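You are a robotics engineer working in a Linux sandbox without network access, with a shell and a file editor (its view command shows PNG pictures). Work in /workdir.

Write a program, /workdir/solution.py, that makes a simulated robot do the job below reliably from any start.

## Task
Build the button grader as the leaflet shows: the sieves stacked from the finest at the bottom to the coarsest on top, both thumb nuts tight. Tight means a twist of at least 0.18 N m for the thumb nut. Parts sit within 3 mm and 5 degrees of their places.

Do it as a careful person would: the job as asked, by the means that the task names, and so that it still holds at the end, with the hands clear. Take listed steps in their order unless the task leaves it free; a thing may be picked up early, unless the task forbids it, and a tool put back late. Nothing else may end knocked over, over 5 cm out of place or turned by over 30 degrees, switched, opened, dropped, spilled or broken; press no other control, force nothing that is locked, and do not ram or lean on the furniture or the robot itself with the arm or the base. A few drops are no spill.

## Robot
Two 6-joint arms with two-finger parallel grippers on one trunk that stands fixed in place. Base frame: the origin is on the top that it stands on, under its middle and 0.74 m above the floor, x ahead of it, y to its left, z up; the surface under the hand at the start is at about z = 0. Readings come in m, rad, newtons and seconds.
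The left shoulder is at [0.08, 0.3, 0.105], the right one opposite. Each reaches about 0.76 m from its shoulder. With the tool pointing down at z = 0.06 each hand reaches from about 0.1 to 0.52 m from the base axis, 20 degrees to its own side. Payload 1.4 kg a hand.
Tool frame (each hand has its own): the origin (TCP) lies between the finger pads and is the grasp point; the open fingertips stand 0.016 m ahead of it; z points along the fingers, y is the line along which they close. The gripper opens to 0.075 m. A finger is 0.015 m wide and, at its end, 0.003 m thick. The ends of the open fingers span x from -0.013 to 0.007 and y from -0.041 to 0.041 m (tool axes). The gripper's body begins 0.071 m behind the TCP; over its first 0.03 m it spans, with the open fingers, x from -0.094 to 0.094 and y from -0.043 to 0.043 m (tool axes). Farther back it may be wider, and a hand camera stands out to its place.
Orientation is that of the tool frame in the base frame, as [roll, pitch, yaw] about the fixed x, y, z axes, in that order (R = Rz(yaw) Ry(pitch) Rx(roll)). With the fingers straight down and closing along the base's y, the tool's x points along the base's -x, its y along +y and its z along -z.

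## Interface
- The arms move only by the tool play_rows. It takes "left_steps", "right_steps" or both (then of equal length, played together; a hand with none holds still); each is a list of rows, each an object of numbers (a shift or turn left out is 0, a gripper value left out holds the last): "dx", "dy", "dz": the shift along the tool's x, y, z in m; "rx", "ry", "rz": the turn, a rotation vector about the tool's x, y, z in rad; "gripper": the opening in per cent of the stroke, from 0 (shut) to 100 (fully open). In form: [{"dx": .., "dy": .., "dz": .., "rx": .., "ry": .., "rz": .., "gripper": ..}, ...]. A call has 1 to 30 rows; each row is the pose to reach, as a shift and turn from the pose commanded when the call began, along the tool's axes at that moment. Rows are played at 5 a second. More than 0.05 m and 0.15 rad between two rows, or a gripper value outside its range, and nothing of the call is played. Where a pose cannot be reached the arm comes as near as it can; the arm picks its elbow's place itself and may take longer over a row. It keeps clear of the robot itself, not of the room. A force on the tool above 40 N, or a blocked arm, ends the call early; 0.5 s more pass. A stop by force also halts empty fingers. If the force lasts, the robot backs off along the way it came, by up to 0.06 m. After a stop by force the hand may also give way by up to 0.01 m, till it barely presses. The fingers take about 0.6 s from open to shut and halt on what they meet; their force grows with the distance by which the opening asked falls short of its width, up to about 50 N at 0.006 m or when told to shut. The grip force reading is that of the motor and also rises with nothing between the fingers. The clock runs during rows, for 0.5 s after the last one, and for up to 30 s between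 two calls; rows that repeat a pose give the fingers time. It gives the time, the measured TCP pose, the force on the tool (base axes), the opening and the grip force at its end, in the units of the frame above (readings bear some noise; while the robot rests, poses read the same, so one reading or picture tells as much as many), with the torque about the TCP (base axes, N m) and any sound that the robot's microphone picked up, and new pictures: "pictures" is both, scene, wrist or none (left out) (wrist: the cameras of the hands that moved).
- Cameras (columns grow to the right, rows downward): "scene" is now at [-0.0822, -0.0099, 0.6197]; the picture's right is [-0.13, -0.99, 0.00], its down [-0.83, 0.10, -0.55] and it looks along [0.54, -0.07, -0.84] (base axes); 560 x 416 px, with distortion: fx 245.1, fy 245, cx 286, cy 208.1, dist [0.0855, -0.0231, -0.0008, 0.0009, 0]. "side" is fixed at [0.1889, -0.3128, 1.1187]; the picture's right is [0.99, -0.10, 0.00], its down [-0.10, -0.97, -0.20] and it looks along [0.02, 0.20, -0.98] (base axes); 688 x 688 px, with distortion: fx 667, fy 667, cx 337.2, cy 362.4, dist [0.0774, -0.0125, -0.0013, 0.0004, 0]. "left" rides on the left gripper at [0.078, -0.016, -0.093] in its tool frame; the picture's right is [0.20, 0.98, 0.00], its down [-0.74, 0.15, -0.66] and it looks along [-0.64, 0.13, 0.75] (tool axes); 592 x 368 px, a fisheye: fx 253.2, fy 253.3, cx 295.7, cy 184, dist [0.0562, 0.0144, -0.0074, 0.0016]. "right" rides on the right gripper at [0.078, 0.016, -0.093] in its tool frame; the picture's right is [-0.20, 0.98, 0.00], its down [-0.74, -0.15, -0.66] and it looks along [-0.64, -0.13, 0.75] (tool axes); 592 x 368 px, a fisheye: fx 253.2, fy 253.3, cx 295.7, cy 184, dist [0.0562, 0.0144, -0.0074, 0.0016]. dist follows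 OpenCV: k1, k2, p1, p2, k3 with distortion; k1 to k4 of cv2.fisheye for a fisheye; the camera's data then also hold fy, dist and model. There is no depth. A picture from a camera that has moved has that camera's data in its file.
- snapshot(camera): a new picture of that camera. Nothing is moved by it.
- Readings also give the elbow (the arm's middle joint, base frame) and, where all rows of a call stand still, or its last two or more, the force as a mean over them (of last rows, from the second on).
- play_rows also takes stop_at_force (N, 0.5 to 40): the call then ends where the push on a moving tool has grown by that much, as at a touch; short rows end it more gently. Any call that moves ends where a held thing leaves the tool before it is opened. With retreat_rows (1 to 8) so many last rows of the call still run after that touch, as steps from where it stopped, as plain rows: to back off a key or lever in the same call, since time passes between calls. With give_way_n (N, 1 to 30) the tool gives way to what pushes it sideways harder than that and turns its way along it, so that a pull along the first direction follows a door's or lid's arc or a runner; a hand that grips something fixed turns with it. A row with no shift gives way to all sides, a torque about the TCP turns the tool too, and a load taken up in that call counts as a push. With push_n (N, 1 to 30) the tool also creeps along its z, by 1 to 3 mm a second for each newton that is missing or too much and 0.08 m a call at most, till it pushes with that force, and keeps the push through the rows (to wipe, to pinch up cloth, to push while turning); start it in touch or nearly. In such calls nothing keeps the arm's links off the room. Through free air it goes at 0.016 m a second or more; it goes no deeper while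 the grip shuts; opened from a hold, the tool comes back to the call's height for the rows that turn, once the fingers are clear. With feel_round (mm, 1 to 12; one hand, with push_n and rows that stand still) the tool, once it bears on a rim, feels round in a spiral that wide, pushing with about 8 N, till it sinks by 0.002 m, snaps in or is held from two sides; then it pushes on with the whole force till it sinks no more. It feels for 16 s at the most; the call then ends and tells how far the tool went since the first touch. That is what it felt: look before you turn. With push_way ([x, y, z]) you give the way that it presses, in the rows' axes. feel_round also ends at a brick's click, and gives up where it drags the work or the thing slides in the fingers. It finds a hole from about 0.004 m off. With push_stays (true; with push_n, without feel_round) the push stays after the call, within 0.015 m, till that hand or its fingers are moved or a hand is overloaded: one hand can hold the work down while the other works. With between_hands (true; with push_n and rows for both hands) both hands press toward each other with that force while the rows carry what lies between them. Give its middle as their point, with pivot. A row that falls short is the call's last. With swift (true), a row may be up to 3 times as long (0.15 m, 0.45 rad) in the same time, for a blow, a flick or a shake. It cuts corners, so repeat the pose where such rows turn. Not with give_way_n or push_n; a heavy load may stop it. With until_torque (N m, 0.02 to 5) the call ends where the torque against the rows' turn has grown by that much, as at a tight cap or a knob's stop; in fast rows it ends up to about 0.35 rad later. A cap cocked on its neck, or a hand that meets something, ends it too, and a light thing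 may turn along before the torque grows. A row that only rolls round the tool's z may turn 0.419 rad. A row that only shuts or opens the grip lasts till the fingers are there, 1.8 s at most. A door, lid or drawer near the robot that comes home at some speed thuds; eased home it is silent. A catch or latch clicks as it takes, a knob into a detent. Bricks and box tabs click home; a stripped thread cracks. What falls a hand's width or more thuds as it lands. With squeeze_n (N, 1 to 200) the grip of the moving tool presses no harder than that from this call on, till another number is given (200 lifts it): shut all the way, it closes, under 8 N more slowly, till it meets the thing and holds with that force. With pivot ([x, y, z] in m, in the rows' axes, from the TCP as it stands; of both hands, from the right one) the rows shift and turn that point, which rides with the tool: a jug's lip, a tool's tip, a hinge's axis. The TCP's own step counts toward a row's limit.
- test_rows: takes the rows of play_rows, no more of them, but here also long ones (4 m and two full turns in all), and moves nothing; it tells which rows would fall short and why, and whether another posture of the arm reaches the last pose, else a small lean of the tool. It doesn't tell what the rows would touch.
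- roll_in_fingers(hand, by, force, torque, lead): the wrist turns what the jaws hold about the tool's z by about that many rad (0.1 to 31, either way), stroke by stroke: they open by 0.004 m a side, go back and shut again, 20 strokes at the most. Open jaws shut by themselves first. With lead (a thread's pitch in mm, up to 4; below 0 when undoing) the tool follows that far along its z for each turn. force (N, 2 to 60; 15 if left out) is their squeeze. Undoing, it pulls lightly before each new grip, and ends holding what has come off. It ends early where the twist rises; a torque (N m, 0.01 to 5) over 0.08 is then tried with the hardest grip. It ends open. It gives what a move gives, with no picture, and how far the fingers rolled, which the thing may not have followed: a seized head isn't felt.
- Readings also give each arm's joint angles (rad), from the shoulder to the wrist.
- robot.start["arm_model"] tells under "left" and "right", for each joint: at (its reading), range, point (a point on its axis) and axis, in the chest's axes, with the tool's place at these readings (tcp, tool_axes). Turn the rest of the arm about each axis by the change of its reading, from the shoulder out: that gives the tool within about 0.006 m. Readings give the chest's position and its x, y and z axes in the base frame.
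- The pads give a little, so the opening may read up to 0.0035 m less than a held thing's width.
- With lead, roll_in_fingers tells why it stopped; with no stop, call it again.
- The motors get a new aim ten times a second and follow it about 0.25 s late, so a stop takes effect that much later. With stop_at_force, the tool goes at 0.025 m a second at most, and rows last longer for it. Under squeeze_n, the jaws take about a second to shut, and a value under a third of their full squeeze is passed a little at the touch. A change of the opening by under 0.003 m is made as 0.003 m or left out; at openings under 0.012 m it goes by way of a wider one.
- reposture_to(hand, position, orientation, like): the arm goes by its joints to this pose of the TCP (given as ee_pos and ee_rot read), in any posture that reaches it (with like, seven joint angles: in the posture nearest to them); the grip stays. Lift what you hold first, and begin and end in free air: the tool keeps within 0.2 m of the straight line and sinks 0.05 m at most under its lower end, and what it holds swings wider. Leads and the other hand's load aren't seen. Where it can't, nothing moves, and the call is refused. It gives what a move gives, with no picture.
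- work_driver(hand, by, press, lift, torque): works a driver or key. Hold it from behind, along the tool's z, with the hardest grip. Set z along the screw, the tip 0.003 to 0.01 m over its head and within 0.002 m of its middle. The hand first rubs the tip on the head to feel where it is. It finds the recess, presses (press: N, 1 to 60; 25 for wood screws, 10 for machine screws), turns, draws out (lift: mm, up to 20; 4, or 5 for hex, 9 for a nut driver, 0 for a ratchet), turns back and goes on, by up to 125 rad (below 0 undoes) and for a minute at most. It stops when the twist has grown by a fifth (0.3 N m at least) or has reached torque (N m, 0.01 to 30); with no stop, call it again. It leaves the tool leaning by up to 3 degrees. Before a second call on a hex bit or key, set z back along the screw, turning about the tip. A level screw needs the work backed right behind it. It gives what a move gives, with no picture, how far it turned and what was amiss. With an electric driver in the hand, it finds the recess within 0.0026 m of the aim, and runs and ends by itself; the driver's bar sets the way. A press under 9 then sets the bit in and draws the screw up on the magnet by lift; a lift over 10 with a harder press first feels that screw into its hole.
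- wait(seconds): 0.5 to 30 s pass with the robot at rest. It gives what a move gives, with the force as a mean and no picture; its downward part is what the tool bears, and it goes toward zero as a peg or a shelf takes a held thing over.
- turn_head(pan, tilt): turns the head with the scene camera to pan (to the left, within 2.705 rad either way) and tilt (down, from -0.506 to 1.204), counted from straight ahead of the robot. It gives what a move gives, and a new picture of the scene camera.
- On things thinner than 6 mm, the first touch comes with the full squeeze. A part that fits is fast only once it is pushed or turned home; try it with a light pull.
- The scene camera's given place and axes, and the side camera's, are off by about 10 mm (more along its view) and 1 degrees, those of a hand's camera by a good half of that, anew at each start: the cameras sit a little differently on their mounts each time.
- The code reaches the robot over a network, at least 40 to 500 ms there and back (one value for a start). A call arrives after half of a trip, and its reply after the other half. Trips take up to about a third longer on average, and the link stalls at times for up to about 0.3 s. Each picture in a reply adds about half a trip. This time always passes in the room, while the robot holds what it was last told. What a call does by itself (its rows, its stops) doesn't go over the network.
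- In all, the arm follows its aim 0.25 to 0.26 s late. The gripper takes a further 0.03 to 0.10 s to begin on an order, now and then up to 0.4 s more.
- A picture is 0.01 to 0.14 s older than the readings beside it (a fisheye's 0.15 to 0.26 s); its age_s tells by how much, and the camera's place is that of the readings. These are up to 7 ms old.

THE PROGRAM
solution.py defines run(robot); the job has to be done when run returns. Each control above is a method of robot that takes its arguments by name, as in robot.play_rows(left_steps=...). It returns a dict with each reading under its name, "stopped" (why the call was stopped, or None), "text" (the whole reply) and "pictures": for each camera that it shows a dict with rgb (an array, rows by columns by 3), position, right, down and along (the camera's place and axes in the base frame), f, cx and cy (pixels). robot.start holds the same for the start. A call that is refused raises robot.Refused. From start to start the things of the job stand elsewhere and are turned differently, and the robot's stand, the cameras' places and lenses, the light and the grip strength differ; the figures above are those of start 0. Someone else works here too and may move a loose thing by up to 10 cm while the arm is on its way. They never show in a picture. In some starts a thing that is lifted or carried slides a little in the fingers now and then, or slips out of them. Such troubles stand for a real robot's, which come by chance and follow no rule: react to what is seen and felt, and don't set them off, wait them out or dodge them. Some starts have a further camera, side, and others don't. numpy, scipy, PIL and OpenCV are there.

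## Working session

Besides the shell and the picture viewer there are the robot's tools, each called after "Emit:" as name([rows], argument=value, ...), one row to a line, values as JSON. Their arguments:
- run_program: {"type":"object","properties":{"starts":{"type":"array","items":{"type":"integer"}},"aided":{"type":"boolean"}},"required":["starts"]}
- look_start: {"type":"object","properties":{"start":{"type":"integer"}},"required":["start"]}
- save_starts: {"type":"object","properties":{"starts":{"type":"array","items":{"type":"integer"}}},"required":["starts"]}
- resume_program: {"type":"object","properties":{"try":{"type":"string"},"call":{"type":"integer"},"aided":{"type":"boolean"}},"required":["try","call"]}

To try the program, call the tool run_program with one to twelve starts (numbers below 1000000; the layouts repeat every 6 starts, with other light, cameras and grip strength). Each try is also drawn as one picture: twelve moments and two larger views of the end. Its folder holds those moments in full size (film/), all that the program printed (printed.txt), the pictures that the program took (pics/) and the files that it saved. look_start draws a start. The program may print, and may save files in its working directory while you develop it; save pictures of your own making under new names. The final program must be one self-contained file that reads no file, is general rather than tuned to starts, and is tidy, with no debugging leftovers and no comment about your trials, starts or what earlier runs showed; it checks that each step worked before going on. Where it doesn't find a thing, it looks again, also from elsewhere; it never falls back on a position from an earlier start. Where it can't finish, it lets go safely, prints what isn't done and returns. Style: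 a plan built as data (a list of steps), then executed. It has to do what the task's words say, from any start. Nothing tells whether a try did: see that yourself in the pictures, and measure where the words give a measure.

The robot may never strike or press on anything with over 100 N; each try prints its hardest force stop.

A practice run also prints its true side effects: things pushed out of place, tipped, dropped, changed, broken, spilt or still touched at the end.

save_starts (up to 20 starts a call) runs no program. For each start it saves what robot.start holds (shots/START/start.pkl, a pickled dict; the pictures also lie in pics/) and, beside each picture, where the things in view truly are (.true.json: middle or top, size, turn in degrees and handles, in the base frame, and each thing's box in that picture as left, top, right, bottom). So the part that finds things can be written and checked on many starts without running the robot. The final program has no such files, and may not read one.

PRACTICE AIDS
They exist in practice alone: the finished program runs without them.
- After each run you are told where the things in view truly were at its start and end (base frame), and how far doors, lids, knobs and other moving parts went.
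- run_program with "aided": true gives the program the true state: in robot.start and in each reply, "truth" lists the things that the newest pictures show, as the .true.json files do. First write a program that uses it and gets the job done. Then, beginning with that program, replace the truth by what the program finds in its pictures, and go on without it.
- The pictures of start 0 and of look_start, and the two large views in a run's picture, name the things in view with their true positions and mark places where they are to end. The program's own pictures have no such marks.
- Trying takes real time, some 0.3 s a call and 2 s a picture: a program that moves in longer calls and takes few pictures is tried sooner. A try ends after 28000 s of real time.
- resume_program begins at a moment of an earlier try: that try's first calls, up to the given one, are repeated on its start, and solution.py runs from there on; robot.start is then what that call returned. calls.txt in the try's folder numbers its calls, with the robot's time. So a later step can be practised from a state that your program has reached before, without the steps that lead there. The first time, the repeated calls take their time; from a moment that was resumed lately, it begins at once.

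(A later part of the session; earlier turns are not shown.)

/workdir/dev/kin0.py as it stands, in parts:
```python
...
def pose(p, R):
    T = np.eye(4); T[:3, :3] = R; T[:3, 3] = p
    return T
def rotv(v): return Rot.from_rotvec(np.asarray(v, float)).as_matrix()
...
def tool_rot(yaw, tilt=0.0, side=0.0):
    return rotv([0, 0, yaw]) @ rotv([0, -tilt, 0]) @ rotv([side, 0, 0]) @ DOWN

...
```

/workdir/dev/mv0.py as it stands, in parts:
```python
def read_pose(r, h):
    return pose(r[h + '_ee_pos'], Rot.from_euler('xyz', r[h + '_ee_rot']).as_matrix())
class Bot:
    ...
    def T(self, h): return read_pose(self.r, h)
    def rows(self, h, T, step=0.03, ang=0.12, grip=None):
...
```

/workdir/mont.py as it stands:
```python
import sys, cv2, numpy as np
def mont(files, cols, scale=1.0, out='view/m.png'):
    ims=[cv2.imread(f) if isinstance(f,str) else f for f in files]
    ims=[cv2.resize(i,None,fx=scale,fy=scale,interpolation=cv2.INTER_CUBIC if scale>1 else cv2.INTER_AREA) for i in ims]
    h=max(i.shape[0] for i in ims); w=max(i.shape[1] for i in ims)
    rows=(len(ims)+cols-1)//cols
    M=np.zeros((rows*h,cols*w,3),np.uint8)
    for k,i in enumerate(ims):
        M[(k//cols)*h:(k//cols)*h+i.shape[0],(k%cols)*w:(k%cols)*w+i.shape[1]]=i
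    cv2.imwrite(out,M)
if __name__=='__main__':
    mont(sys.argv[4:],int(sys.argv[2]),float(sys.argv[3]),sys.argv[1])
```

View /workdir/view/m.png

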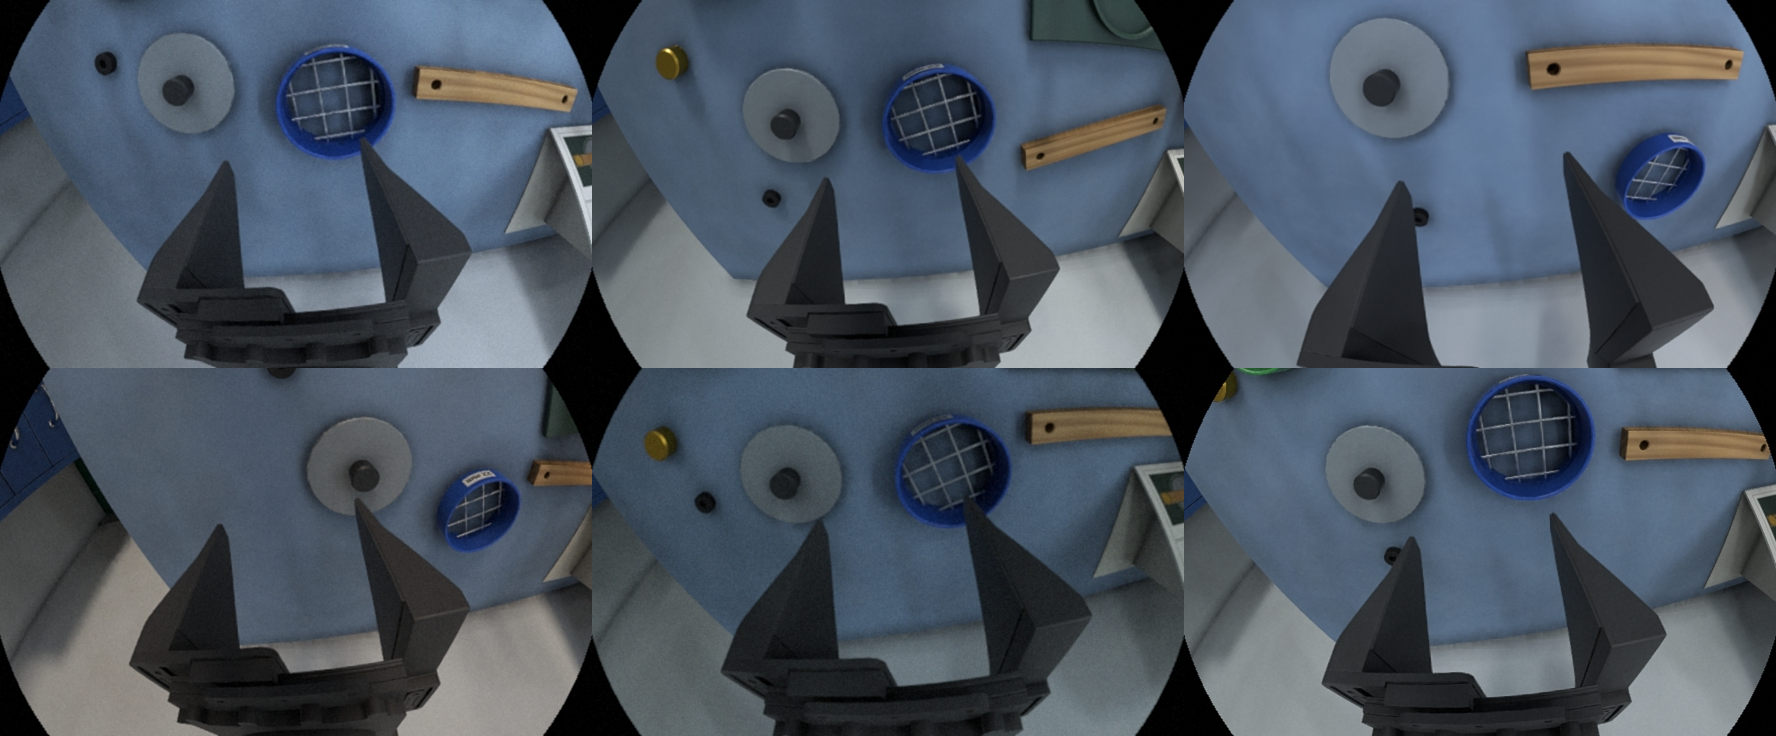

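```bash
cd /workdir; python3 - <<'E'
import sys; sys.path.insert(0,'dev')
from kin0 import *
import pickle
np.set_printoptions(precision=3,suppress=True,linewidth=200)
for s in range(20):
    d=pickle.load(open(f'shots/{s}/start.pkl','rb'))
    o=[]
    for h in ('left','right'):
        R=Rot.from_euler('xyz',d[h+'_ee_rot']).as_matrix(); p=np.array(d[h+'_ee_pos'])
        c=d['pictures'][h]
        o+=[R.T@(c['position']-p)*1000, R.T@c['along'],R.T@c['right']]
    print(s,np.round(o[0]),o[1],o[2],np.round(o[3]),o[4], d['pictures']['side']['position'])
E
```

```text
0 [ 77. -16. -93.] [-0.643  0.132  0.754] [0.203 0.979 0.002] [ 77.  16. -94.] [-0.643 -0.133  0.754] [ 0.189 -0.313  1.119]
1 [ 77. -17. -93.] [-0.644  0.134  0.753] [0.204 0.979 0.   ] [ 77.  16. -94.] [-0.644 -0.133  0.754] [-0.309 -0.79   0.578]
2 [ 78. -17. -94.] [-0.642  0.134  0.755] [ 0.202  0.979 -0.002] [ 71.  14. -86.] [-0.642 -0.134  0.755] [-0.158  1.218  0.573]
3 [ 77. -16. -94.] [-0.642  0.135  0.754] [ 0.205  0.979 -0.001] [ 78.  17. -94.] [-0.643 -0.132  0.754] [-0.156  1.108  0.629]
4 [ 78. -17. -93.] [-0.642  0.133  0.755] [ 0.201  0.98  -0.002] [ 77.  16. -93.] [-0.643 -0.134  0.754] [-0.265  1.215  0.684]
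5 [ 77. -16. -93.] [-0.643  0.135  0.754] [ 0.203  0.979 -0.001] [ 78.  17. -94.] [-0.644 -0.133  0.753] [-0.522  0.885  0.725]
6 [ 77. -17. -94.] [-0.644  0.134  0.753] [ 0.203  0.979 -0.001] [ 77.  16. -94.] [-0.643 -0.132  0.754] [-0.428  0.99   0.635]
7 [ 78. -16. -94.] [-0.644  0.134  0.753] [ 0.203  0.979 -0.   ] [ 78.  15. -94.] [-0.644 -0.133  0.754] [-0.65  -0.949  0.665]
8 [ 78. -16. -94.] [-0.643  0.134  0.754] [0.204 0.979 0.001] [ 78.  15. -94.] [-0.644 -0.134  0.753] [0.167 0.966 0.338]
9 [ 78. -16. -94.] [-0.644  0.133  0.754] [0.203 0.979 0.001] [ 78.  15. -94.] [-0.642 -0.135  0.755] [-0.1    1.165  0.51 ]
10 [ 78. -15. -94.] [-0.643  0.135  0.754] [ 0.202  0.979 -0.003] [ 79.  16. -94.] [-0.643 -0.132  0.754] [-0.202  0.931  0.425]
11 [ 77. -16. -94.] [-0.642  0.134  0.755] [ 0.204  0.979 -0.   ] [ 77.  16. -94.] [-0.643 -0.134  0.754] [-0.299  1.109  0.505]
12 [ 77. -16. -94.] [-0.643  0.132  0.754] [0.201 0.98  0.   ] [ 77.  17. -94.] [-0.642 -0.135  0.754] [-0.667 -0.951  0.534]
13 [ 78. -16. -93.] [-0.643  0.136  0.754] [ 0.204  0.979 -0.002] [ 77.  15. -94.] [-0.643 -0.131  0.755] [-0.217  1.138  0.529]
14 [ 77. -17. -93.] [-0.644  0.133  0.754] [ 0.203  0.979 -0.   ] [ 77.  17. -94.] [-0.644 -0.135  0.753] [-0.56   0.961  0.702]
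15 [ 77. -16. -94.] [-0.642  0.134  0.755] [ 0.205  0.979 -0.   ] [ 76.  17. -94.] [-0.642 -0.133  0.755] [ 0.297 -0.553  1.389]
16 [ 77. -17. -94.] [-0.643  0.132  0.754] [0.203 0.979 0.001] [ 76.  16. -94.] [-0.643 -0.133  0.755] [-0.383  1.558  0.857]
17 [ 77. -16. -94.] [-0.642  0.133  0.755] [0.203 0.979 0.   ] [ 77.  17. -94.] [-0.643 -0.133  0.754] [-0.343  1.094  0.485]
18 [ 78. -17. -94.] [-0.642  0.133  0.755] [0.203 0.979 0.001] [ 76.  16. -94.] [-0.643 -0.134  0.754] [-0.293  0.728  0.387]
19 [ 77. -17. -93.] [-0.641  0.134  0.756] [0.204 0.979 0.   ] [ 77.  16. -94.] [-0.641 -0.134  0.756] [-0.218  1.579  0.458]
```

```bash
cd /workdir; python3 - <<'E'
import cv2
from mont import mont
mont([f'shots/{s}/pics/000_{h}.png' for s in range(20) for h in ('left','right',)],6,0.5)
E
```

```text
(no output)
```

View /workdir/view/m.png

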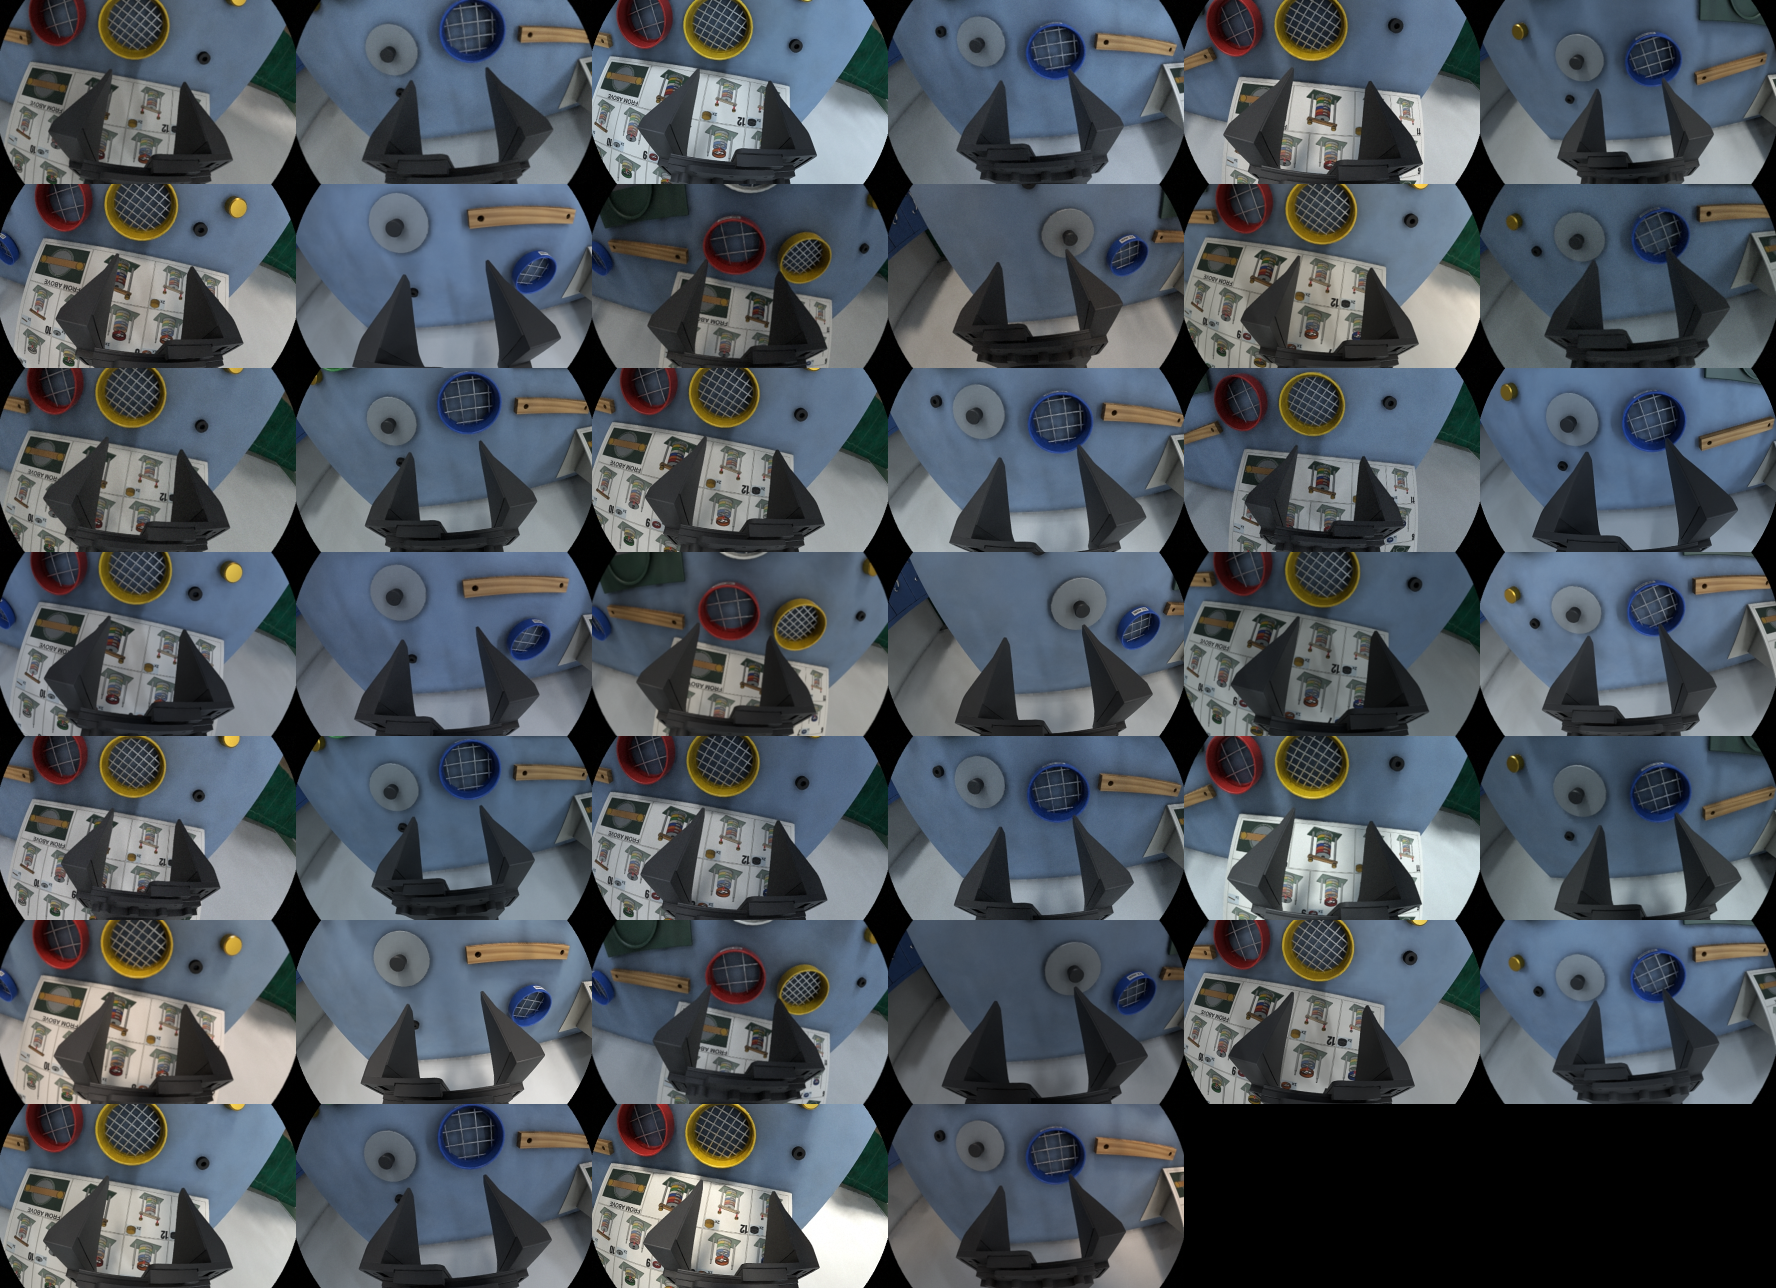

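```bash
cd /workdir; cat dev/kin0.py dev/mv0.py > solution.py; cat >> solution.py <<'E'
import pickle
def run(robot):
    b = Bot(robot)
    R = np.radians
    log = [dict(robot.start)]
    def both(TL, TR, grip=None, pic=True, tag=''):
        a, c = b.rows('left', TL, grip=grip), b.rows('right', TR, grip=grip)
        n = max(len(a), len(c), 4) + 1
        a += [a[-1]] * (n - len(a)); c += [c[-1]] * (n - len(c))
        b.r = robot.play_rows(left_steps=a, right_steps=c, **({'pictures': 'wrist'} if pic else {}))
        if b.r['stopped']: print('stopped', b.r['stopped'])
        if pic:
            d = dict(b.r); d['tag'] = tag; d['want'] = (TL, TR); log.append(d)
    def sym(x, y, z, yaw, tilt, side=0):
        return pose([x, y, z], tool_rot(R(yaw), R(tilt), R(side))), pose([x, -y, z], tool_rot(-R(yaw), R(tilt), -R(side)))
    both(*sym(0.33, 0.3, 0.2, 0, 25), pic=False)
    both(*sym(0.40, 0.3, 0.36, 0, 85), pic=False)
    for g in (100, 75, 50, 25, 0, 100):
        both(*sym(0.40, 0.3, 0.36, 0, 85), grip=g, tag='finger')
    both(*sym(0.33, 0.3, 0.2, 0, 25), pic=False)
    for a in [(0.36,0.3,0.12,0,0),(0.3,0.3,0.12,0,0),(0.24,0.3,0.12,0,0),(0.3,0.3,0.12,0,0),(0.3,0.3,0.07,0,0),(0.3,0.3,0.17,0,0),
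              (0.3,0.3,0.12,40,0),(0.3,0.3,0.12,80,0),(0.3,0.3,0.12,40,0),(0.3,0.3,0.12,0,0),(0.3,0.3,0.12,-40,0),(0.3,0.3,0.12,-80,0),(0.3,0.3,0.12,-40,0),
              (0.3,0.3,0.12,0,15),(0.3,0.3,0.12,0,30),(0.3,0.3,0.2,0,30),(0.3,0.3,0.12,0,-10),(0.3,0.3,0.12,0,0,20),(0.3,0.3,0.12,0,0,-20),
              (0.3,0.4,0.12,0,0),(0.25,0.45,0.12,-30,0),(0.35,0.45,0.12,-60,0),(0.42,0.35,0.12,0,0),(0.42,0.35,0.12,60,0),(0.33,0.3,0.2,0,25),(0.3,0.3,0.27,-30,35),(0.3,0.3,0.27,30,35)]:
        both(*sym(*a), tag=str(a))
    pickle.dump(log, open('log.pkl', 'wb'))
E
```

```text
(no output)
```

Emit:
run_program(starts=[0,1,2,3], aided=true)

```text
start 0: the program ran to its end; ended at 94 s after 36 calls; force stops 0; side effects: none; picture: runs/004_start0/film.png
truly, at the start (base frame, m): grader base middle [0.27, -0.057, 0.118], turned -90.0 degrees; catch pan middle [0.182, -0.241, 0.013], turned -84.0 degrees; sieve middle [0.368, 0.26, 0.015], turned -117.0 degrees; sieve middle [0.212, -0.414, 0.015], turned -89.0 degrees; sieve middle [0.233, 0.13, 0.015], turned -99.0 degrees; sieve middle [0.381, -0.248, 0.015], turned -93.0 degrees; sieve middle [0.214, 0.289, 0.015], turned -74.0 degrees; sieve middle [0.368, 0.13, 0.015], turned -72.0 degrees; grader lid middle [0.383, -0.391, 0.014], turned -82.0 degrees; clamp bar middle [0.41, -0.058, 0.007], turned -95.0 degrees; rubber washer middle [0.391, 0.391, 0.005], turned -82.0 degrees; rubber washer middle [0.48, -0.417, 0.005], turned -75.0 degrees; thumb nut middle [0.273, 0.393, 0.009], turned -114.0 degrees; thumb nut middle [0.231, -0.505, 0.009], turned -110.0 degrees; leaflet middle [0.569, 0.242, 0.133], turned -88.0 degrees
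truly, at the end (base frame, m): grader base middle [0.27, -0.057, 0.118], turned -90.0 degrees; catch pan middle [0.182, -0.241, 0.013], turned -84.0 degrees; sieve middle [0.368, 0.26, 0.015], turned -117.0 degrees; sieve middle [0.212, -0.414, 0.015], turned -89.0 degrees; sieve middle [0.233, 0.13, 0.015], turned -99.0 degrees; sieve middle [0.381, -0.248, 0.015], turned -93.0 degrees; sieve middle [0.214, 0.289, 0.015], turned -74.0 degrees; sieve middle [0.368, 0.13, 0.015], turned -72.0 degrees; grader lid middle [0.383, -0.391, 0.014], turned -82.0 degrees; clamp bar middle [0.41, -0.058, 0.007], turned -95.0 degrees; rubber washer middle [0.391, 0.391, 0.005], turned -82.0 degrees; rubber washer middle [0.48, -0.417, 0.005], turned -75.0 degrees; thumb nut middle [0.273, 0.393, 0.009], turned -114.0 degrees; thumb nut middle [0.231, -0.505, 0.009], turned -110.0 degrees; leaflet middle [0.569, 0.242, 0.133], turned -88.0 degrees
truly, parts that move: light switch rocker turns from -7 (shut) to 7 (open) degrees: 7 at the start, 7 to 7 on the way, 7 at the end

start 1: the program ran to its end; ended at 88 s after 36 calls; force stops 0; side effects: none; picture: runs/004_start1/film.png
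truly, at the start (base frame, m): grader base middle [0.246, -0.065, 0.118], turned -96.0 degrees; catch pan middle [0.212, -0.249, 0.013], turned -85.0 degrees; sieve middle [0.369, 0.258, 0.015], turned -111.0 degrees; sieve middle [0.223, -0.397, 0.015], turned -115.0 degrees; sieve middle [0.206, 0.129, 0.015], turned -90.0 degrees; sieve middle [0.407, -0.262, 0.015], turned -88.0 degrees; sieve middle [0.216, 0.269, 0.015], turned -89.0 degrees; sieve middle [0.368, 0.13, 0.015], turned -72.0 degrees; grader lid middle [0.366, -0.397, 0.014], turned -89.0 degrees; clamp bar middle [0.409, -0.083, 0.007], turned -96.0 degrees; rubber washer middle [0.369, 0.392, 0.005], turned -63.0 degrees; rubber washer middle [0.317, -0.476, 0.005], turned -95.0 degrees; thumb nut middle [0.28, 0.367, 0.009], turned -84.0 degrees; thumb nut middle [0.195, -0.517, 0.009], turned -121.0 degrees; leaflet middle [0.554, 0.213, 0.133], turned -90.0 degrees
truly, at the end (base frame, m): grader base middle [0.246, -0.065, 0.118], turned -96.0 degrees; catch pan middle [0.212, -0.249, 0.013], turned -85.0 degrees; sieve middle [0.358, 0.31, 0.015], turned -111.0 degrees; sieve middle [0.223, -0.397, 0.015], turned -115.0 degrees; sieve middle [0.206, 0.129, 0.015], turned -90.0 degrees; sieve middle [0.407, -0.262, 0.015], turned -88.0 degrees; sieve middle [0.216, 0.269, 0.015], turned -89.0 degrees; sieve middle [0.368, 0.13, 0.015], turned -72.0 degrees; grader lid middle [0.366, -0.397, 0.014], turned -89.0 degrees; clamp bar middle [0.409, -0.083, 0.007], turned -96.0 degrees; rubber washer middle [0.369, 0.392, 0.005], turned -63.0 degrees; rubber washer middle [0.317, -0.476, 0.005], turned -95.0 degrees; thumb nut middle [0.28, 0.367, 0.009], turned -84.0 degrees; thumb nut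 middle [0.195, -0.517, 0.009], turned -121.0 degrees; leaflet middle [0.554, 0.213, 0.133], turned -90.0 degrees
truly, parts that move: light switch rocker turns from -7 (shut) to 7 (open) degrees: 7 at the start, 7 to 7 on the way, 7 at the end

start 2: the program ran to its end; ended at 91 s after 36 calls; force stops 0; side effects: none; picture: runs/004_start2/film.png
truly, at the start (base frame, m): grader base middle [0.281, -0.058, 0.118], turned -89.0 degrees; catch pan middle [0.191, -0.259, 0.013], turned -67.0 degrees; sieve middle [0.368, 0.26, 0.015], turned -117.0 degrees; sieve middle [0.21, -0.407, 0.015], turned -95.0 degrees; sieve middle [0.217, 0.121, 0.015], turned -95.0 degrees; sieve middle [0.413, -0.253, 0.015], turned -77.0 degrees; sieve middle [0.18, 0.249, 0.015], turned -80.0 degrees; sieve middle [0.368, 0.13, 0.015], turned -72.0 degrees; grader lid middle [0.394, -0.392, 0.014], turned -94.0 degrees; clamp bar middle [0.446, -0.055, 0.007], turned -77.0 degrees; rubber washer middle [0.346, 0.388, 0.005], turned -84.0 degrees; rubber washer middle [0.492, -0.457, 0.005], turned -102.0 degrees; thumb nut middle [0.248, 0.367, 0.009], turned -75.0 degrees; thumb nut middle [0.304, -0.5, 0.009], turned -120.0 degrees; leaflet middle [0.576, 0.311, 0.133], turned -90.0 degrees
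truly, at the end (base frame, m): grader base middle [0.281, -0.058, 0.118], turned -89.0 degrees; catch pan middle [0.191, -0.259, 0.013], turned -67.0 degrees; sieve middle [0.368, 0.26, 0.015], turned -117.0 degrees; sieve middle [0.21, -0.407, 0.015], turned -95.0 degrees; sieve middle [0.217, 0.121, 0.015], turned -95.0 degrees; sieve middle [0.413, -0.253, 0.015], turned -77.0 degrees; sieve middle [0.18, 0.249, 0.015], turned -80.0 degrees; sieve middle [0.368, 0.13, 0.015], turned -72.0 degrees; grader lid middle [0.394, -0.392, 0.014], turned -94.0 degrees; clamp bar middle [0.446, -0.055, 0.007], turned -77.0 degrees; rubber washer middle [0.346, 0.388, 0.005], turned -84.0 degrees; rubber washer middle [0.492, -0.457, 0.005], turned -102.0 degrees; thumb nut middle [0.248, 0.367, 0.009], turned -75.0 degrees; thumb nut middle [0.304, -0.5, 0.009], turned -120.0 degrees; leaflet middle [0.576, 0.311, 0.133], turned -90.0 degrees
truly, parts that move: light switch rocker turns from -7 (shut) to 7 (open) degrees: 7 at the start, 7 to 7 on the way, 7 at the end

start 3: the program ran to its end; ended at 80 s after 36 calls; force stops 0; side effects: none; picture: runs/004_start3/film.png
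truly, at the start (base frame, m): grader base middle [0.235, -0.069, 0.118], turned -93.0 degrees; catch pan middle [0.207, -0.255, 0.013], turned -96.0 degrees; sieve middle [0.368, 0.26, 0.015], turned -117.0 degrees; sieve middle [0.21, -0.388, 0.015], turned -101.0 degrees; sieve middle [0.233, 0.13, 0.015], turned -99.0 degrees; sieve middle [0.505, -0.119, 0.015], turned -107.0 degrees; sieve middle [0.219, 0.296, 0.015], turned -76.0 degrees; sieve middle [0.373, 0.131, 0.015], turned -76.0 degrees; grader lid middle [0.37, -0.364, 0.014], turned -63.0 degrees; clamp bar middle [0.383, -0.15, 0.007], turned -91.0 degrees; rubber washer middle [0.383, 0.36, 0.005], turned -91.0 degrees; rubber washer middle [0.523, -0.388, 0.005], turned -124.0 degrees; thumb nut middle [0.326, 0.399, 0.009], turned -83.0 degrees; thumb nut middle [0.2, -0.483, 0.009], turned -76.0 degrees; leaflet middle [0.556, 0.263, 0.133], turned -90.0 degrees
truly, at the end (base frame, m): grader base middle [0.235, -0.069, 0.118], turned -93.0 degrees; catch pan middle [0.207, -0.255, 0.013], turned -96.0 degrees; sieve middle [0.368, 0.26, 0.015], turned -117.0 degrees; sieve middle [0.21, -0.388, 0.015], turned -101.0 degrees; sieve middle [0.233, 0.13, 0.015], turned -99.0 degrees; sieve middle [0.505, -0.119, 0.015], turned -107.0 degrees; sieve middle [0.219, 0.296, 0.015], turned -76.0 degrees; sieve middle [0.373, 0.131, 0.015], turned -76.0 degrees; grader lid middle [0.37, -0.364, 0.014], turned -63.0 degrees; clamp bar middle [0.383, -0.15, 0.007], turned -91.0 degrees; rubber washer middle [0.383, 0.36, 0.005], turned -91.0 degrees; rubber washer middle [0.523, -0.388, 0.005], turned -124.0 degrees; thumb nut middle [0.326, 0.399, 0.009], turned -83.0 degrees; thumb nut middle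 [0.2, -0.483, 0.009], turned -76.0 degrees; leaflet middle [0.556, 0.263, 0.133], turned -90.0 degrees
truly, parts that move: light switch rocker turns from -7 (shut) to 7 (open) degrees: 7 at the start, 7 to 7 on the way, 7 at the end
```

```bash
cd /workdir; ls runs/004_start0 | head; python3 - <<'E'
import pickle, cv2, numpy as np
from mont import mont
L=pickle.load(open('runs/004_start0/log.pkl','rb'))
F=[d for d in L if d.get('tag')=='finger']
print([(d['left_opening'],d['right_opening']) for d in F])
def gam(i): return (255*(i[...,::-1]/255.)**0.55).astype(np.uint8)
mont([gam(F[k]['pictures'][h]['rgb'][100:,60:540]) for k in (0,2,4) for h in ('left','right')],2,2.0)
E
```

```text
calls.txt
film
film.png
log.pkl
pics
printed.txt
solution.py
[(0.075, 0.075), (0.056, 0.056), (0.038, 0.038), (0.019, 0.019), (0.0, 0.0), (0.0748, 0.075)]
```

View /workdir/view/m.png

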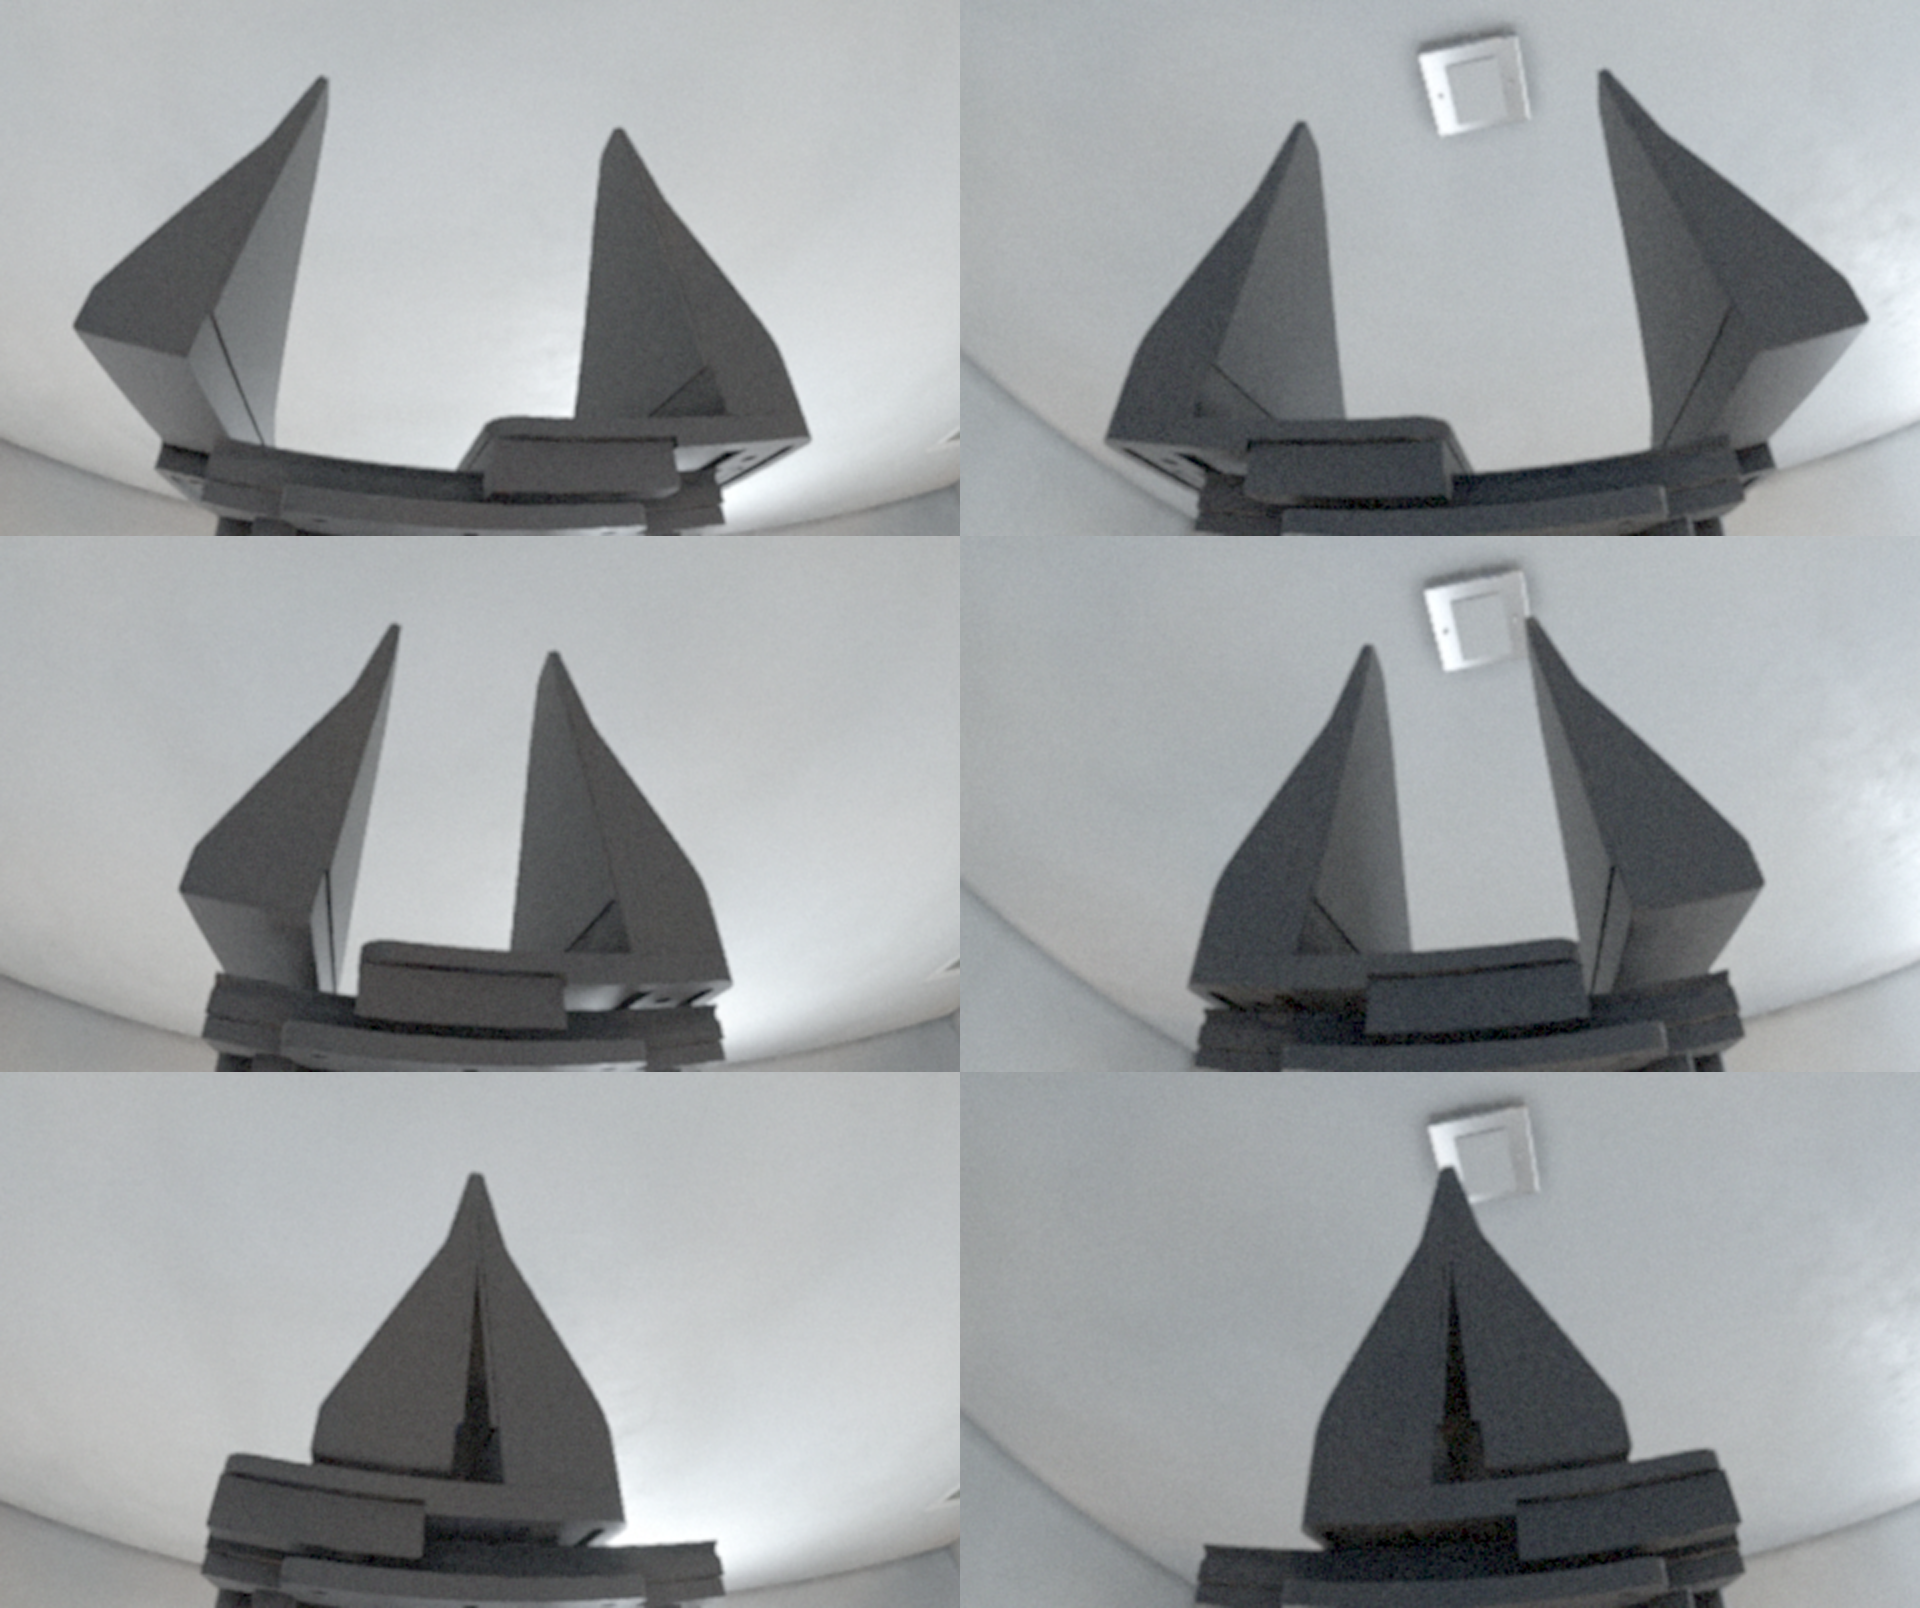

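```bash
cd /workdir; cat > dev/cam0.py <<'E'
import cv2
class Lens:
    def __init__(self, p):
        self.f = np.array([p['f'], p.get('fy', p['f'])]); self.c = np.array([p['cx'], p['cy']])
        self.k = np.array(p.get('dist', np.zeros(5)), float); self.fisheye = p.get('model') == 'fisheye'
    def project(self, P):
        x, y, z = P[..., 0], P[..., 1], P[..., 2]; k = self.k
        if self.fisheye:
            r = np.hypot(x, y) + 1e-12; t = np.minimum(np.arctan2(r, z), 1.9); s = t * t
            d = t * (1 + s * (k[0] + s * (k[1] + s * (k[2] + s * k[3])))) / r
            return np.stack([x * d, y * d], -1) * self.f + self.c
        z = np.maximum(z, 1e-3); x, y = x / z, y / z; s = np.minimum(x * x + y * y, 4.0)
        d = 1 + s * (k[0] + s * (k[1] + s * k[4]))
        return np.stack([x * d + 2 * k[2] * x * y + k[3] * (s + 2 * x * x), y * d + k[2] * (s + 2 * y * y) + 2 * k[3] * x * y], -1) * self.f + self.c
    def rays(self, uv):
        uv = np.asarray(uv, float); m = (uv - self.c) / self.f; k = self.k
        if self.fisheye:
            r = np.linalg.norm(m, axis=-1) + 1e-12; t = r.copy()
            for _ in range(12):
                s = t * t; t = r / (1 + s * (k[0] + s * (k[1] + s * (k[2] + s * k[3]))))
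            return np.concatenate([m * (np.sin(t) / r)[..., None], np.cos(t)[..., None]], -1)
        P = np.concatenate([m, np.ones(m.shape[:-1] + (1,))], -1)
        for _ in range(12):
            P[..., :2] += (uv - self.project(P)) / self.f
        return P / np.linalg.norm(P, axis=-1, keepdims=True)
def cam_pose(p):
    u, _, v = np.linalg.svd(np.column_stack([p['right'], p['down'], p['along']]))
    return pose(p['position'], u @ v)
def inv(T): return pose(-T[:3, :3].T @ T[:3, 3], T[:3, :3].T)
def apply(T, P): return np.asarray(P) @ T[:3, :3].T + T[:3, 3]
def twist(x): return pose(x[:3], rotv(x[3:6]))
def sample(img, uv):
    sh = uv.shape[:-1]; m = uv.reshape(sh[0], -1, 2).astype(np.float32)
    o = cv2.remap(img, m[..., 0], m[..., 1], cv2.INTER_LINEAR, borderMode=cv2.BORDER_REPLICATE)
    return o.reshape(sh + img.shape[2:])
E
cat > dev/base.py <<'E'
import os
_d=os.path.dirname(__file__)
for f in ('kin0','mv0','cam0'): exec(open(f'{_d}/{f}.py').read())
np.set_printoptions(precision=3,suppress=True,linewidth=200)
import pickle
E
cat > dev/finger_ba.py <<'E'
from base import *
L=pickle.load(open('runs/004_start0/log.pkl','rb'))
F=[d for d in L if d.get('tag')=='finger']
lens=Lens(F[0]['pictures']['left']); M=inv(read_pose(F[0],'left'))@cam_pose(F[0]['pictures']['left'])
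obs={'tip':[(-1,75,323,77),(1,75,618,128),(-1,38,396,89),(1,38,554,116),(1,0,475,101)],
'K1':[(-1,75,270,137),(1,75,666,200),(-1,38,354,153),(1,38,594,190),(-1,0,446,170),(1,0,506,178)],
'K2':[(-1,75,95,285),(1,75,778,345),(-1,38,195,312),(1,38,703,345),(-1,0,322,335),(1,0,606,345)],
'B':[(-1,75,74,326),(1,75,810,438),(-1,38,180,352),(1,38,731,446),(-1,0,312,378),(1,0,624,452)],
'tb':[(-1,75,328,97),(1,75,601,160),(1,38,539,146)],
'bb':[(-1,75,275,415),(1,75,575,417),(1,38,511,412)],
'fi':[(-1,75,212,313),(1,75,708,366),(-1,38,327,334),(1,38,614,363)],
'fb':[(-1,75,188,358),(1,75,724,414),(-1,38,311,384),(1,38,630,416),(-1,0,452,398),(1,0,503,410)],
}
names=list(obs)
def res(x):
    C=M@twist(x[:6]); r=[x[:3]/0.005*0.3,x[3:6]/0.01*0.3]
    for i,n in enumerate(names):
        p=x[6+3*i:9+3*i]
        for s,o,u,v in obs[n]:
            r.append(lens.project(apply(inv(C),[p[0],s*(p[1]+o/2000),p[2]]))-[u/2+60,v/2+100])
    return np.concatenate(r)
x0=np.r_[np.zeros(6),np.tile([0,0.005,-0.02],len(names))]
r=least_squares(res,x0,loss='soft_l1')
print(r.x[:6]*1000)
for i,n in enumerate(names): print(n,r.x[6+3*i:9+3*i]*1000)
print(r.fun[6:].round(1))
E
python3 dev/finger_ba.py
```

```text
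[  2.601   0.401   0.354   2.697 -14.34   -4.673]
tip [ 8.516  1.151 13.473]
K1 [  9.639   6.41  -14.448]
K2 [  6.537  23.717 -53.516]
B [ 11.087  22.784 -64.678]
tb [-1.771  0.159 13.602]
bb [-50.299   2.932 -40.66 ]
fi [ 10.135   3.181 -56.066]
fb [ 10.858   3.704 -64.83 ]
[  0.6  -0.1   0.3   0.2   0.5  -0.3  -0.5  -0.1   2.9   0.8  -1.1   0.7  -0.    1.1   0.4  -0.3  -1.2   0.2   0.1  -1.4   0.4  -0.6   5.4  -0.4   0.4   9.8   5.5  -2.3   0.1   9.6  -0.2  -2.9   1.8
   7.9  -2.2   0.8  -0.4 -16.    0.3   2.4  -1.  -17.8  -0.    2.6   1.3 -20.3  -0.5   6.7   0.3  -1.7  -0.4  -0.3   0.  -15.1   0.1   0.3  -0.3   1.1  -1.8  -0.9  -0.1   0.5   0.4  -0.3  -1.    0.4
  -1.8   0.7   0.9  -1.    0.7   0.5  -2.2  -1.5  -0.8   2.6  -0.2  -1.2]
```

```bash
cd /workdir; cat > dev/finger_ba.py <<'E'
from base import *
import sys
sys.path.insert(0,'.')
data=[]
for s in range(4):
    L=pickle.load(open(f'runs/004_start{s}/log.pkl','rb'))
    F=[d for d in L if d.get('tag')=='finger']
    for h in ('left','right'):
        M=inv(read_pose(F[0],h))@cam_pose(F[0]['pictures'][h])
        data.append((h,M,[(d[h+'_opening'],cv2.GaussianBlur(d['pictures'][h]['rgb'].astype(np.float32).mean(2),(0,0),0.6)) for d in F[:5]]))
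lens=Lens(F[0]['pictures']['left'])
obs={'tip':[(-1,75,321,77),(1,75,622,129),(-1,38,393,89),(1,38,557,116),(1,0,481,102),(-1,0,470,102)],
'K1':[(-1,75,270,137),(1,75,666,200),(-1,38,354,153),(1,38,594,190),(-1,0,446,170),(1,0,506,178)],
'K2':[(-1,75,95,285),(1,75,778,345),(-1,38,195,312),(1,38,703,345),(-1,0,322,335),(1,0,606,345)],
'B':[(-1,75,74,326),(1,75,810,438),(-1,38,180,352),(1,38,731,446),(-1,0,312,378),(1,0,624,452)],
'tb':[(-1,75,328,97),(1,75,601,160),(1,38,539,146),(-1,38,400,105)],
'bb':[(-1,75,275,415),(1,75,575,417),(1,38,511,412),(-1,38,343,410)],}
C=data[0][1]@twist(np.array([2.6,.4,.35,0,0,0])/1000)
V=np.zeros((2,6,3))
for j,s in enumerate((-1,1)):
    for i,n in enumerate(obs):
        def res(p): return np.concatenate([lens.project(apply(inv(C),[p[0],p[1]+s*o/2000,p[2]]))-[u/2+60,v/2+100] for ss,o,u,v in obs[n] if ss==s])
        V[j,i]=least_squares(res,[0,0,-0.02]).x
V[0,4]=[-0.0018,-0.0002,0.0136]; V[0,5]=V[1,5]*[1,-1,1]
print(V*1000)
SEG=[(0,1,1),(1,2,1),(2,3,1),(4,5,-1)]
def model(V,op,h):
    A=[];B=[];S=[]
    for j,s in enumerate((-1,1)):
        for a,b,sg in SEG:
            if a==4 and op<0.03: continue
            t=np.linspace(0.15,0.85,{0:8,1:14,2:4,4:14}[a])[:,None]
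            P=V[j,a]*(1-t)+V[j,b]*t+[0,s*op/2,0]
            A.append(P);B.append(P+0.01*(V[j,b]-V[j,a]));S.append(np.full(len(P),sg*s))
    A=np.concatenate(A);B=np.concatenate(B);S=np.concatenate(S)
    if h=='right': A=A*[1,-1,1];B=B*[1,-1,1];S=-S
    return A,B,S
def measure(img,uv,n,reach):
    t=np.arange(-reach-1,reach+1.01,0.5)
    pr=sample(img,uv[:,None]+t[None,:,None]*n[:,None])
    g=pr[:,3:]-pr[:,:-3]; tt=(t[3:]+t[:-3])/2
    g=g/(0.5*(pr[:,3:]+pr[:,:-3])+60) if reach>4 else g
    k=np.clip(g.argmax(1),1,g.shape[1]-2); i=np.arange(len(k))
    a,b,c=g[i,k-1],g[i,k],g[i,k+1]
    off=tt[k]+0.25*(a-c)/np.minimum(a-2*b+c,-1e-6)
    ok=(b>(0.2 if reach>4 else 25))&(b>=a)&(b>=c)&(uv[:,1]<362)
    return uv+off[:,None]*n,ok
X=np.zeros((len(data),6))
def meas_all(reach):
    out=[]
    for ci,(h,M,ims) in enumerate(data):
        Ci=inv(M@twist(X[ci]))
        for op,img in ims:
            A,B,S=model(V,op,h); a=lens.project(apply(Ci,A)); d=lens.project(apply(Ci,B))-a; d/=np.linalg.norm(d,axis=1)[:,None]
            n=np.stack([d[:,1],-d[:,0]],1)*S[:,None]
            e,ok=measure(img,a,n,reach); out.append((ci,op,e,n,ok))
    return out
V0=V.copy()
for it,reach in enumerate([40,30,20,12,8,5,3,2,2,2]):
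    ms=meas_all(reach); free=it>=4
    def res(x):
        Xc=x[:48].reshape(8,6); Vv=x[48:].reshape(2,6,3) if free else V
        r=[(Xc/[.004,.004,.009,.01,.01,.01]).ravel()*0.5,((Vv-V0)/0.004).ravel()*0.5]
        for ci,op,e,n,ok in ms:
            A,_,_=model(Vv,op,data[ci][0]); a=lens.project(apply(inv(data[ci][1]@twist(Xc[ci])),A))
            r.append((((a-e)*n).sum(1))[ok])
        return np.concatenate(r)
    x0=np.r_[X.ravel(),V.ravel()] if free else X.ravel()
    r=least_squares(res,x0,loss='soft_l1',f_scale=max(0.4,reach/8),x_scale=0.001,max_nfev=12)
    X=r.x[:48].reshape(8,6)
    if free: V=r.x[48:].reshape(2,6,3)
    print(reach,len(r.fun),np.median(np.abs(r.fun[84:])),np.sqrt(np.mean(r.fun[84:]**2)))
print(X*[1000,1000,1000,57.3,57.3,57.3]); print(V*1000)
pickle.dump((V,X),open('dev/finger.pkl','wb'))
E
time python3 dev/finger_ba.py
```

```text
[[[  8.927   0.11   12.418]
  [  8.74   -4.884 -13.472]
  [  9.945 -22.294 -56.027]
  [  9.693 -22.453 -63.098]
  [ -1.8    -0.2    13.6  ]
  [-50.588  -4.724 -40.624]]

 [[ 11.001   2.644   9.712]
  [ 10.633   7.666 -15.68 ]
  [ 10.239  22.884 -52.494]
  [ 10.071  22.789 -71.142]
  [ -2.637   2.658  13.657]
  [-50.588   4.724 -40.624]]]
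40 2768 1.1442331738827174 3.7690179939887942
30 2833 1.0239992753521365 2.2949157264861757
20 2835 0.9225430253903789 2.235670001304607
12 2834 0.7889719451095552 2.29842293229535
8 2832 0.3744682830177496 0.7751422366686609
5 2834 0.3628218925789318 0.6294986470703093
3 2832 0.3292348323834539 0.6046341750155528
2 2829 0.3156520548920869 0.6054877038129906
2 2819 0.3043006152055128 0.5999495216832518
2 2808 0.2918843820799474 0.594667959631968
[[  2.497   0.101  -0.186  -0.14   -0.66    0.043]
 [ -5.686   1.665   2.348   0.042   0.008  -0.086]
 [  6.353   2.685  -4.151   0.477   0.403   0.499]
 [  0.255   1.618 -11.307  -0.343   0.09   -0.531]
 [  1.951   0.071   7.584  -0.066  -0.051   0.154]
 [ -2.867  -5.716 -27.129   0.242   0.408  -0.183]
 [ -5.372   0.254   1.329   0.251  -0.917   0.441]
 [ -3.794  -9.44   14.447  -0.337   0.63    0.418]]
[[[  9.485  -2.168  13.336]
  [ 10.356  -6.877 -15.436]
  [  9.849 -24.445 -56.306]
  [  8.412 -25.21  -62.761]
  [ -2.189   0.757  13.753]
  [-50.908  -2.421 -40.635]]

 [[  9.949   2.325   9.292]
  [ 10.453   6.37  -15.576]
  [ 10.117  21.986 -51.843]
  [  8.586  23.397 -71.208]
  [ -2.404  -0.48   13.535]
  [-50.899   2.435 -40.201]]]
real	0m28.375s
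user	0m33.998s
sys	0m0.098s
```

```bash
cd /workdir; cat >> dev/finger_ba.py <<'E'
from mont import mont
tiles=[]
for k in (0,2,4,15,17,19):
    ci,op,e,n,ok=ms[k]; h,M,ims=data[ci]
    A,_,_=model(V,op,h); a=lens.project(apply(inv(M@twist(X[ci])),A))
    im=cv2.resize(cv2.cvtColor(ims[k%5][1].astype(np.uint8),cv2.COLOR_GRAY2BGR),None,fx=2,fy=2)
    for p,q,o in zip(a,e,ok):
        if o: cv2.line(im,tuple((2*p+.5).astype(int)),tuple((2*p+(q-p)*30).astype(int)),(0,0,255),1); cv2.circle(im,tuple((2*p+.5).astype(int)),1,(0,255,0))
    tiles.append(im[220:,150:1100])
mont(tiles,2,1)
E
python3 dev/finger_ba.py >/dev/null
```

```text
(no output)
```

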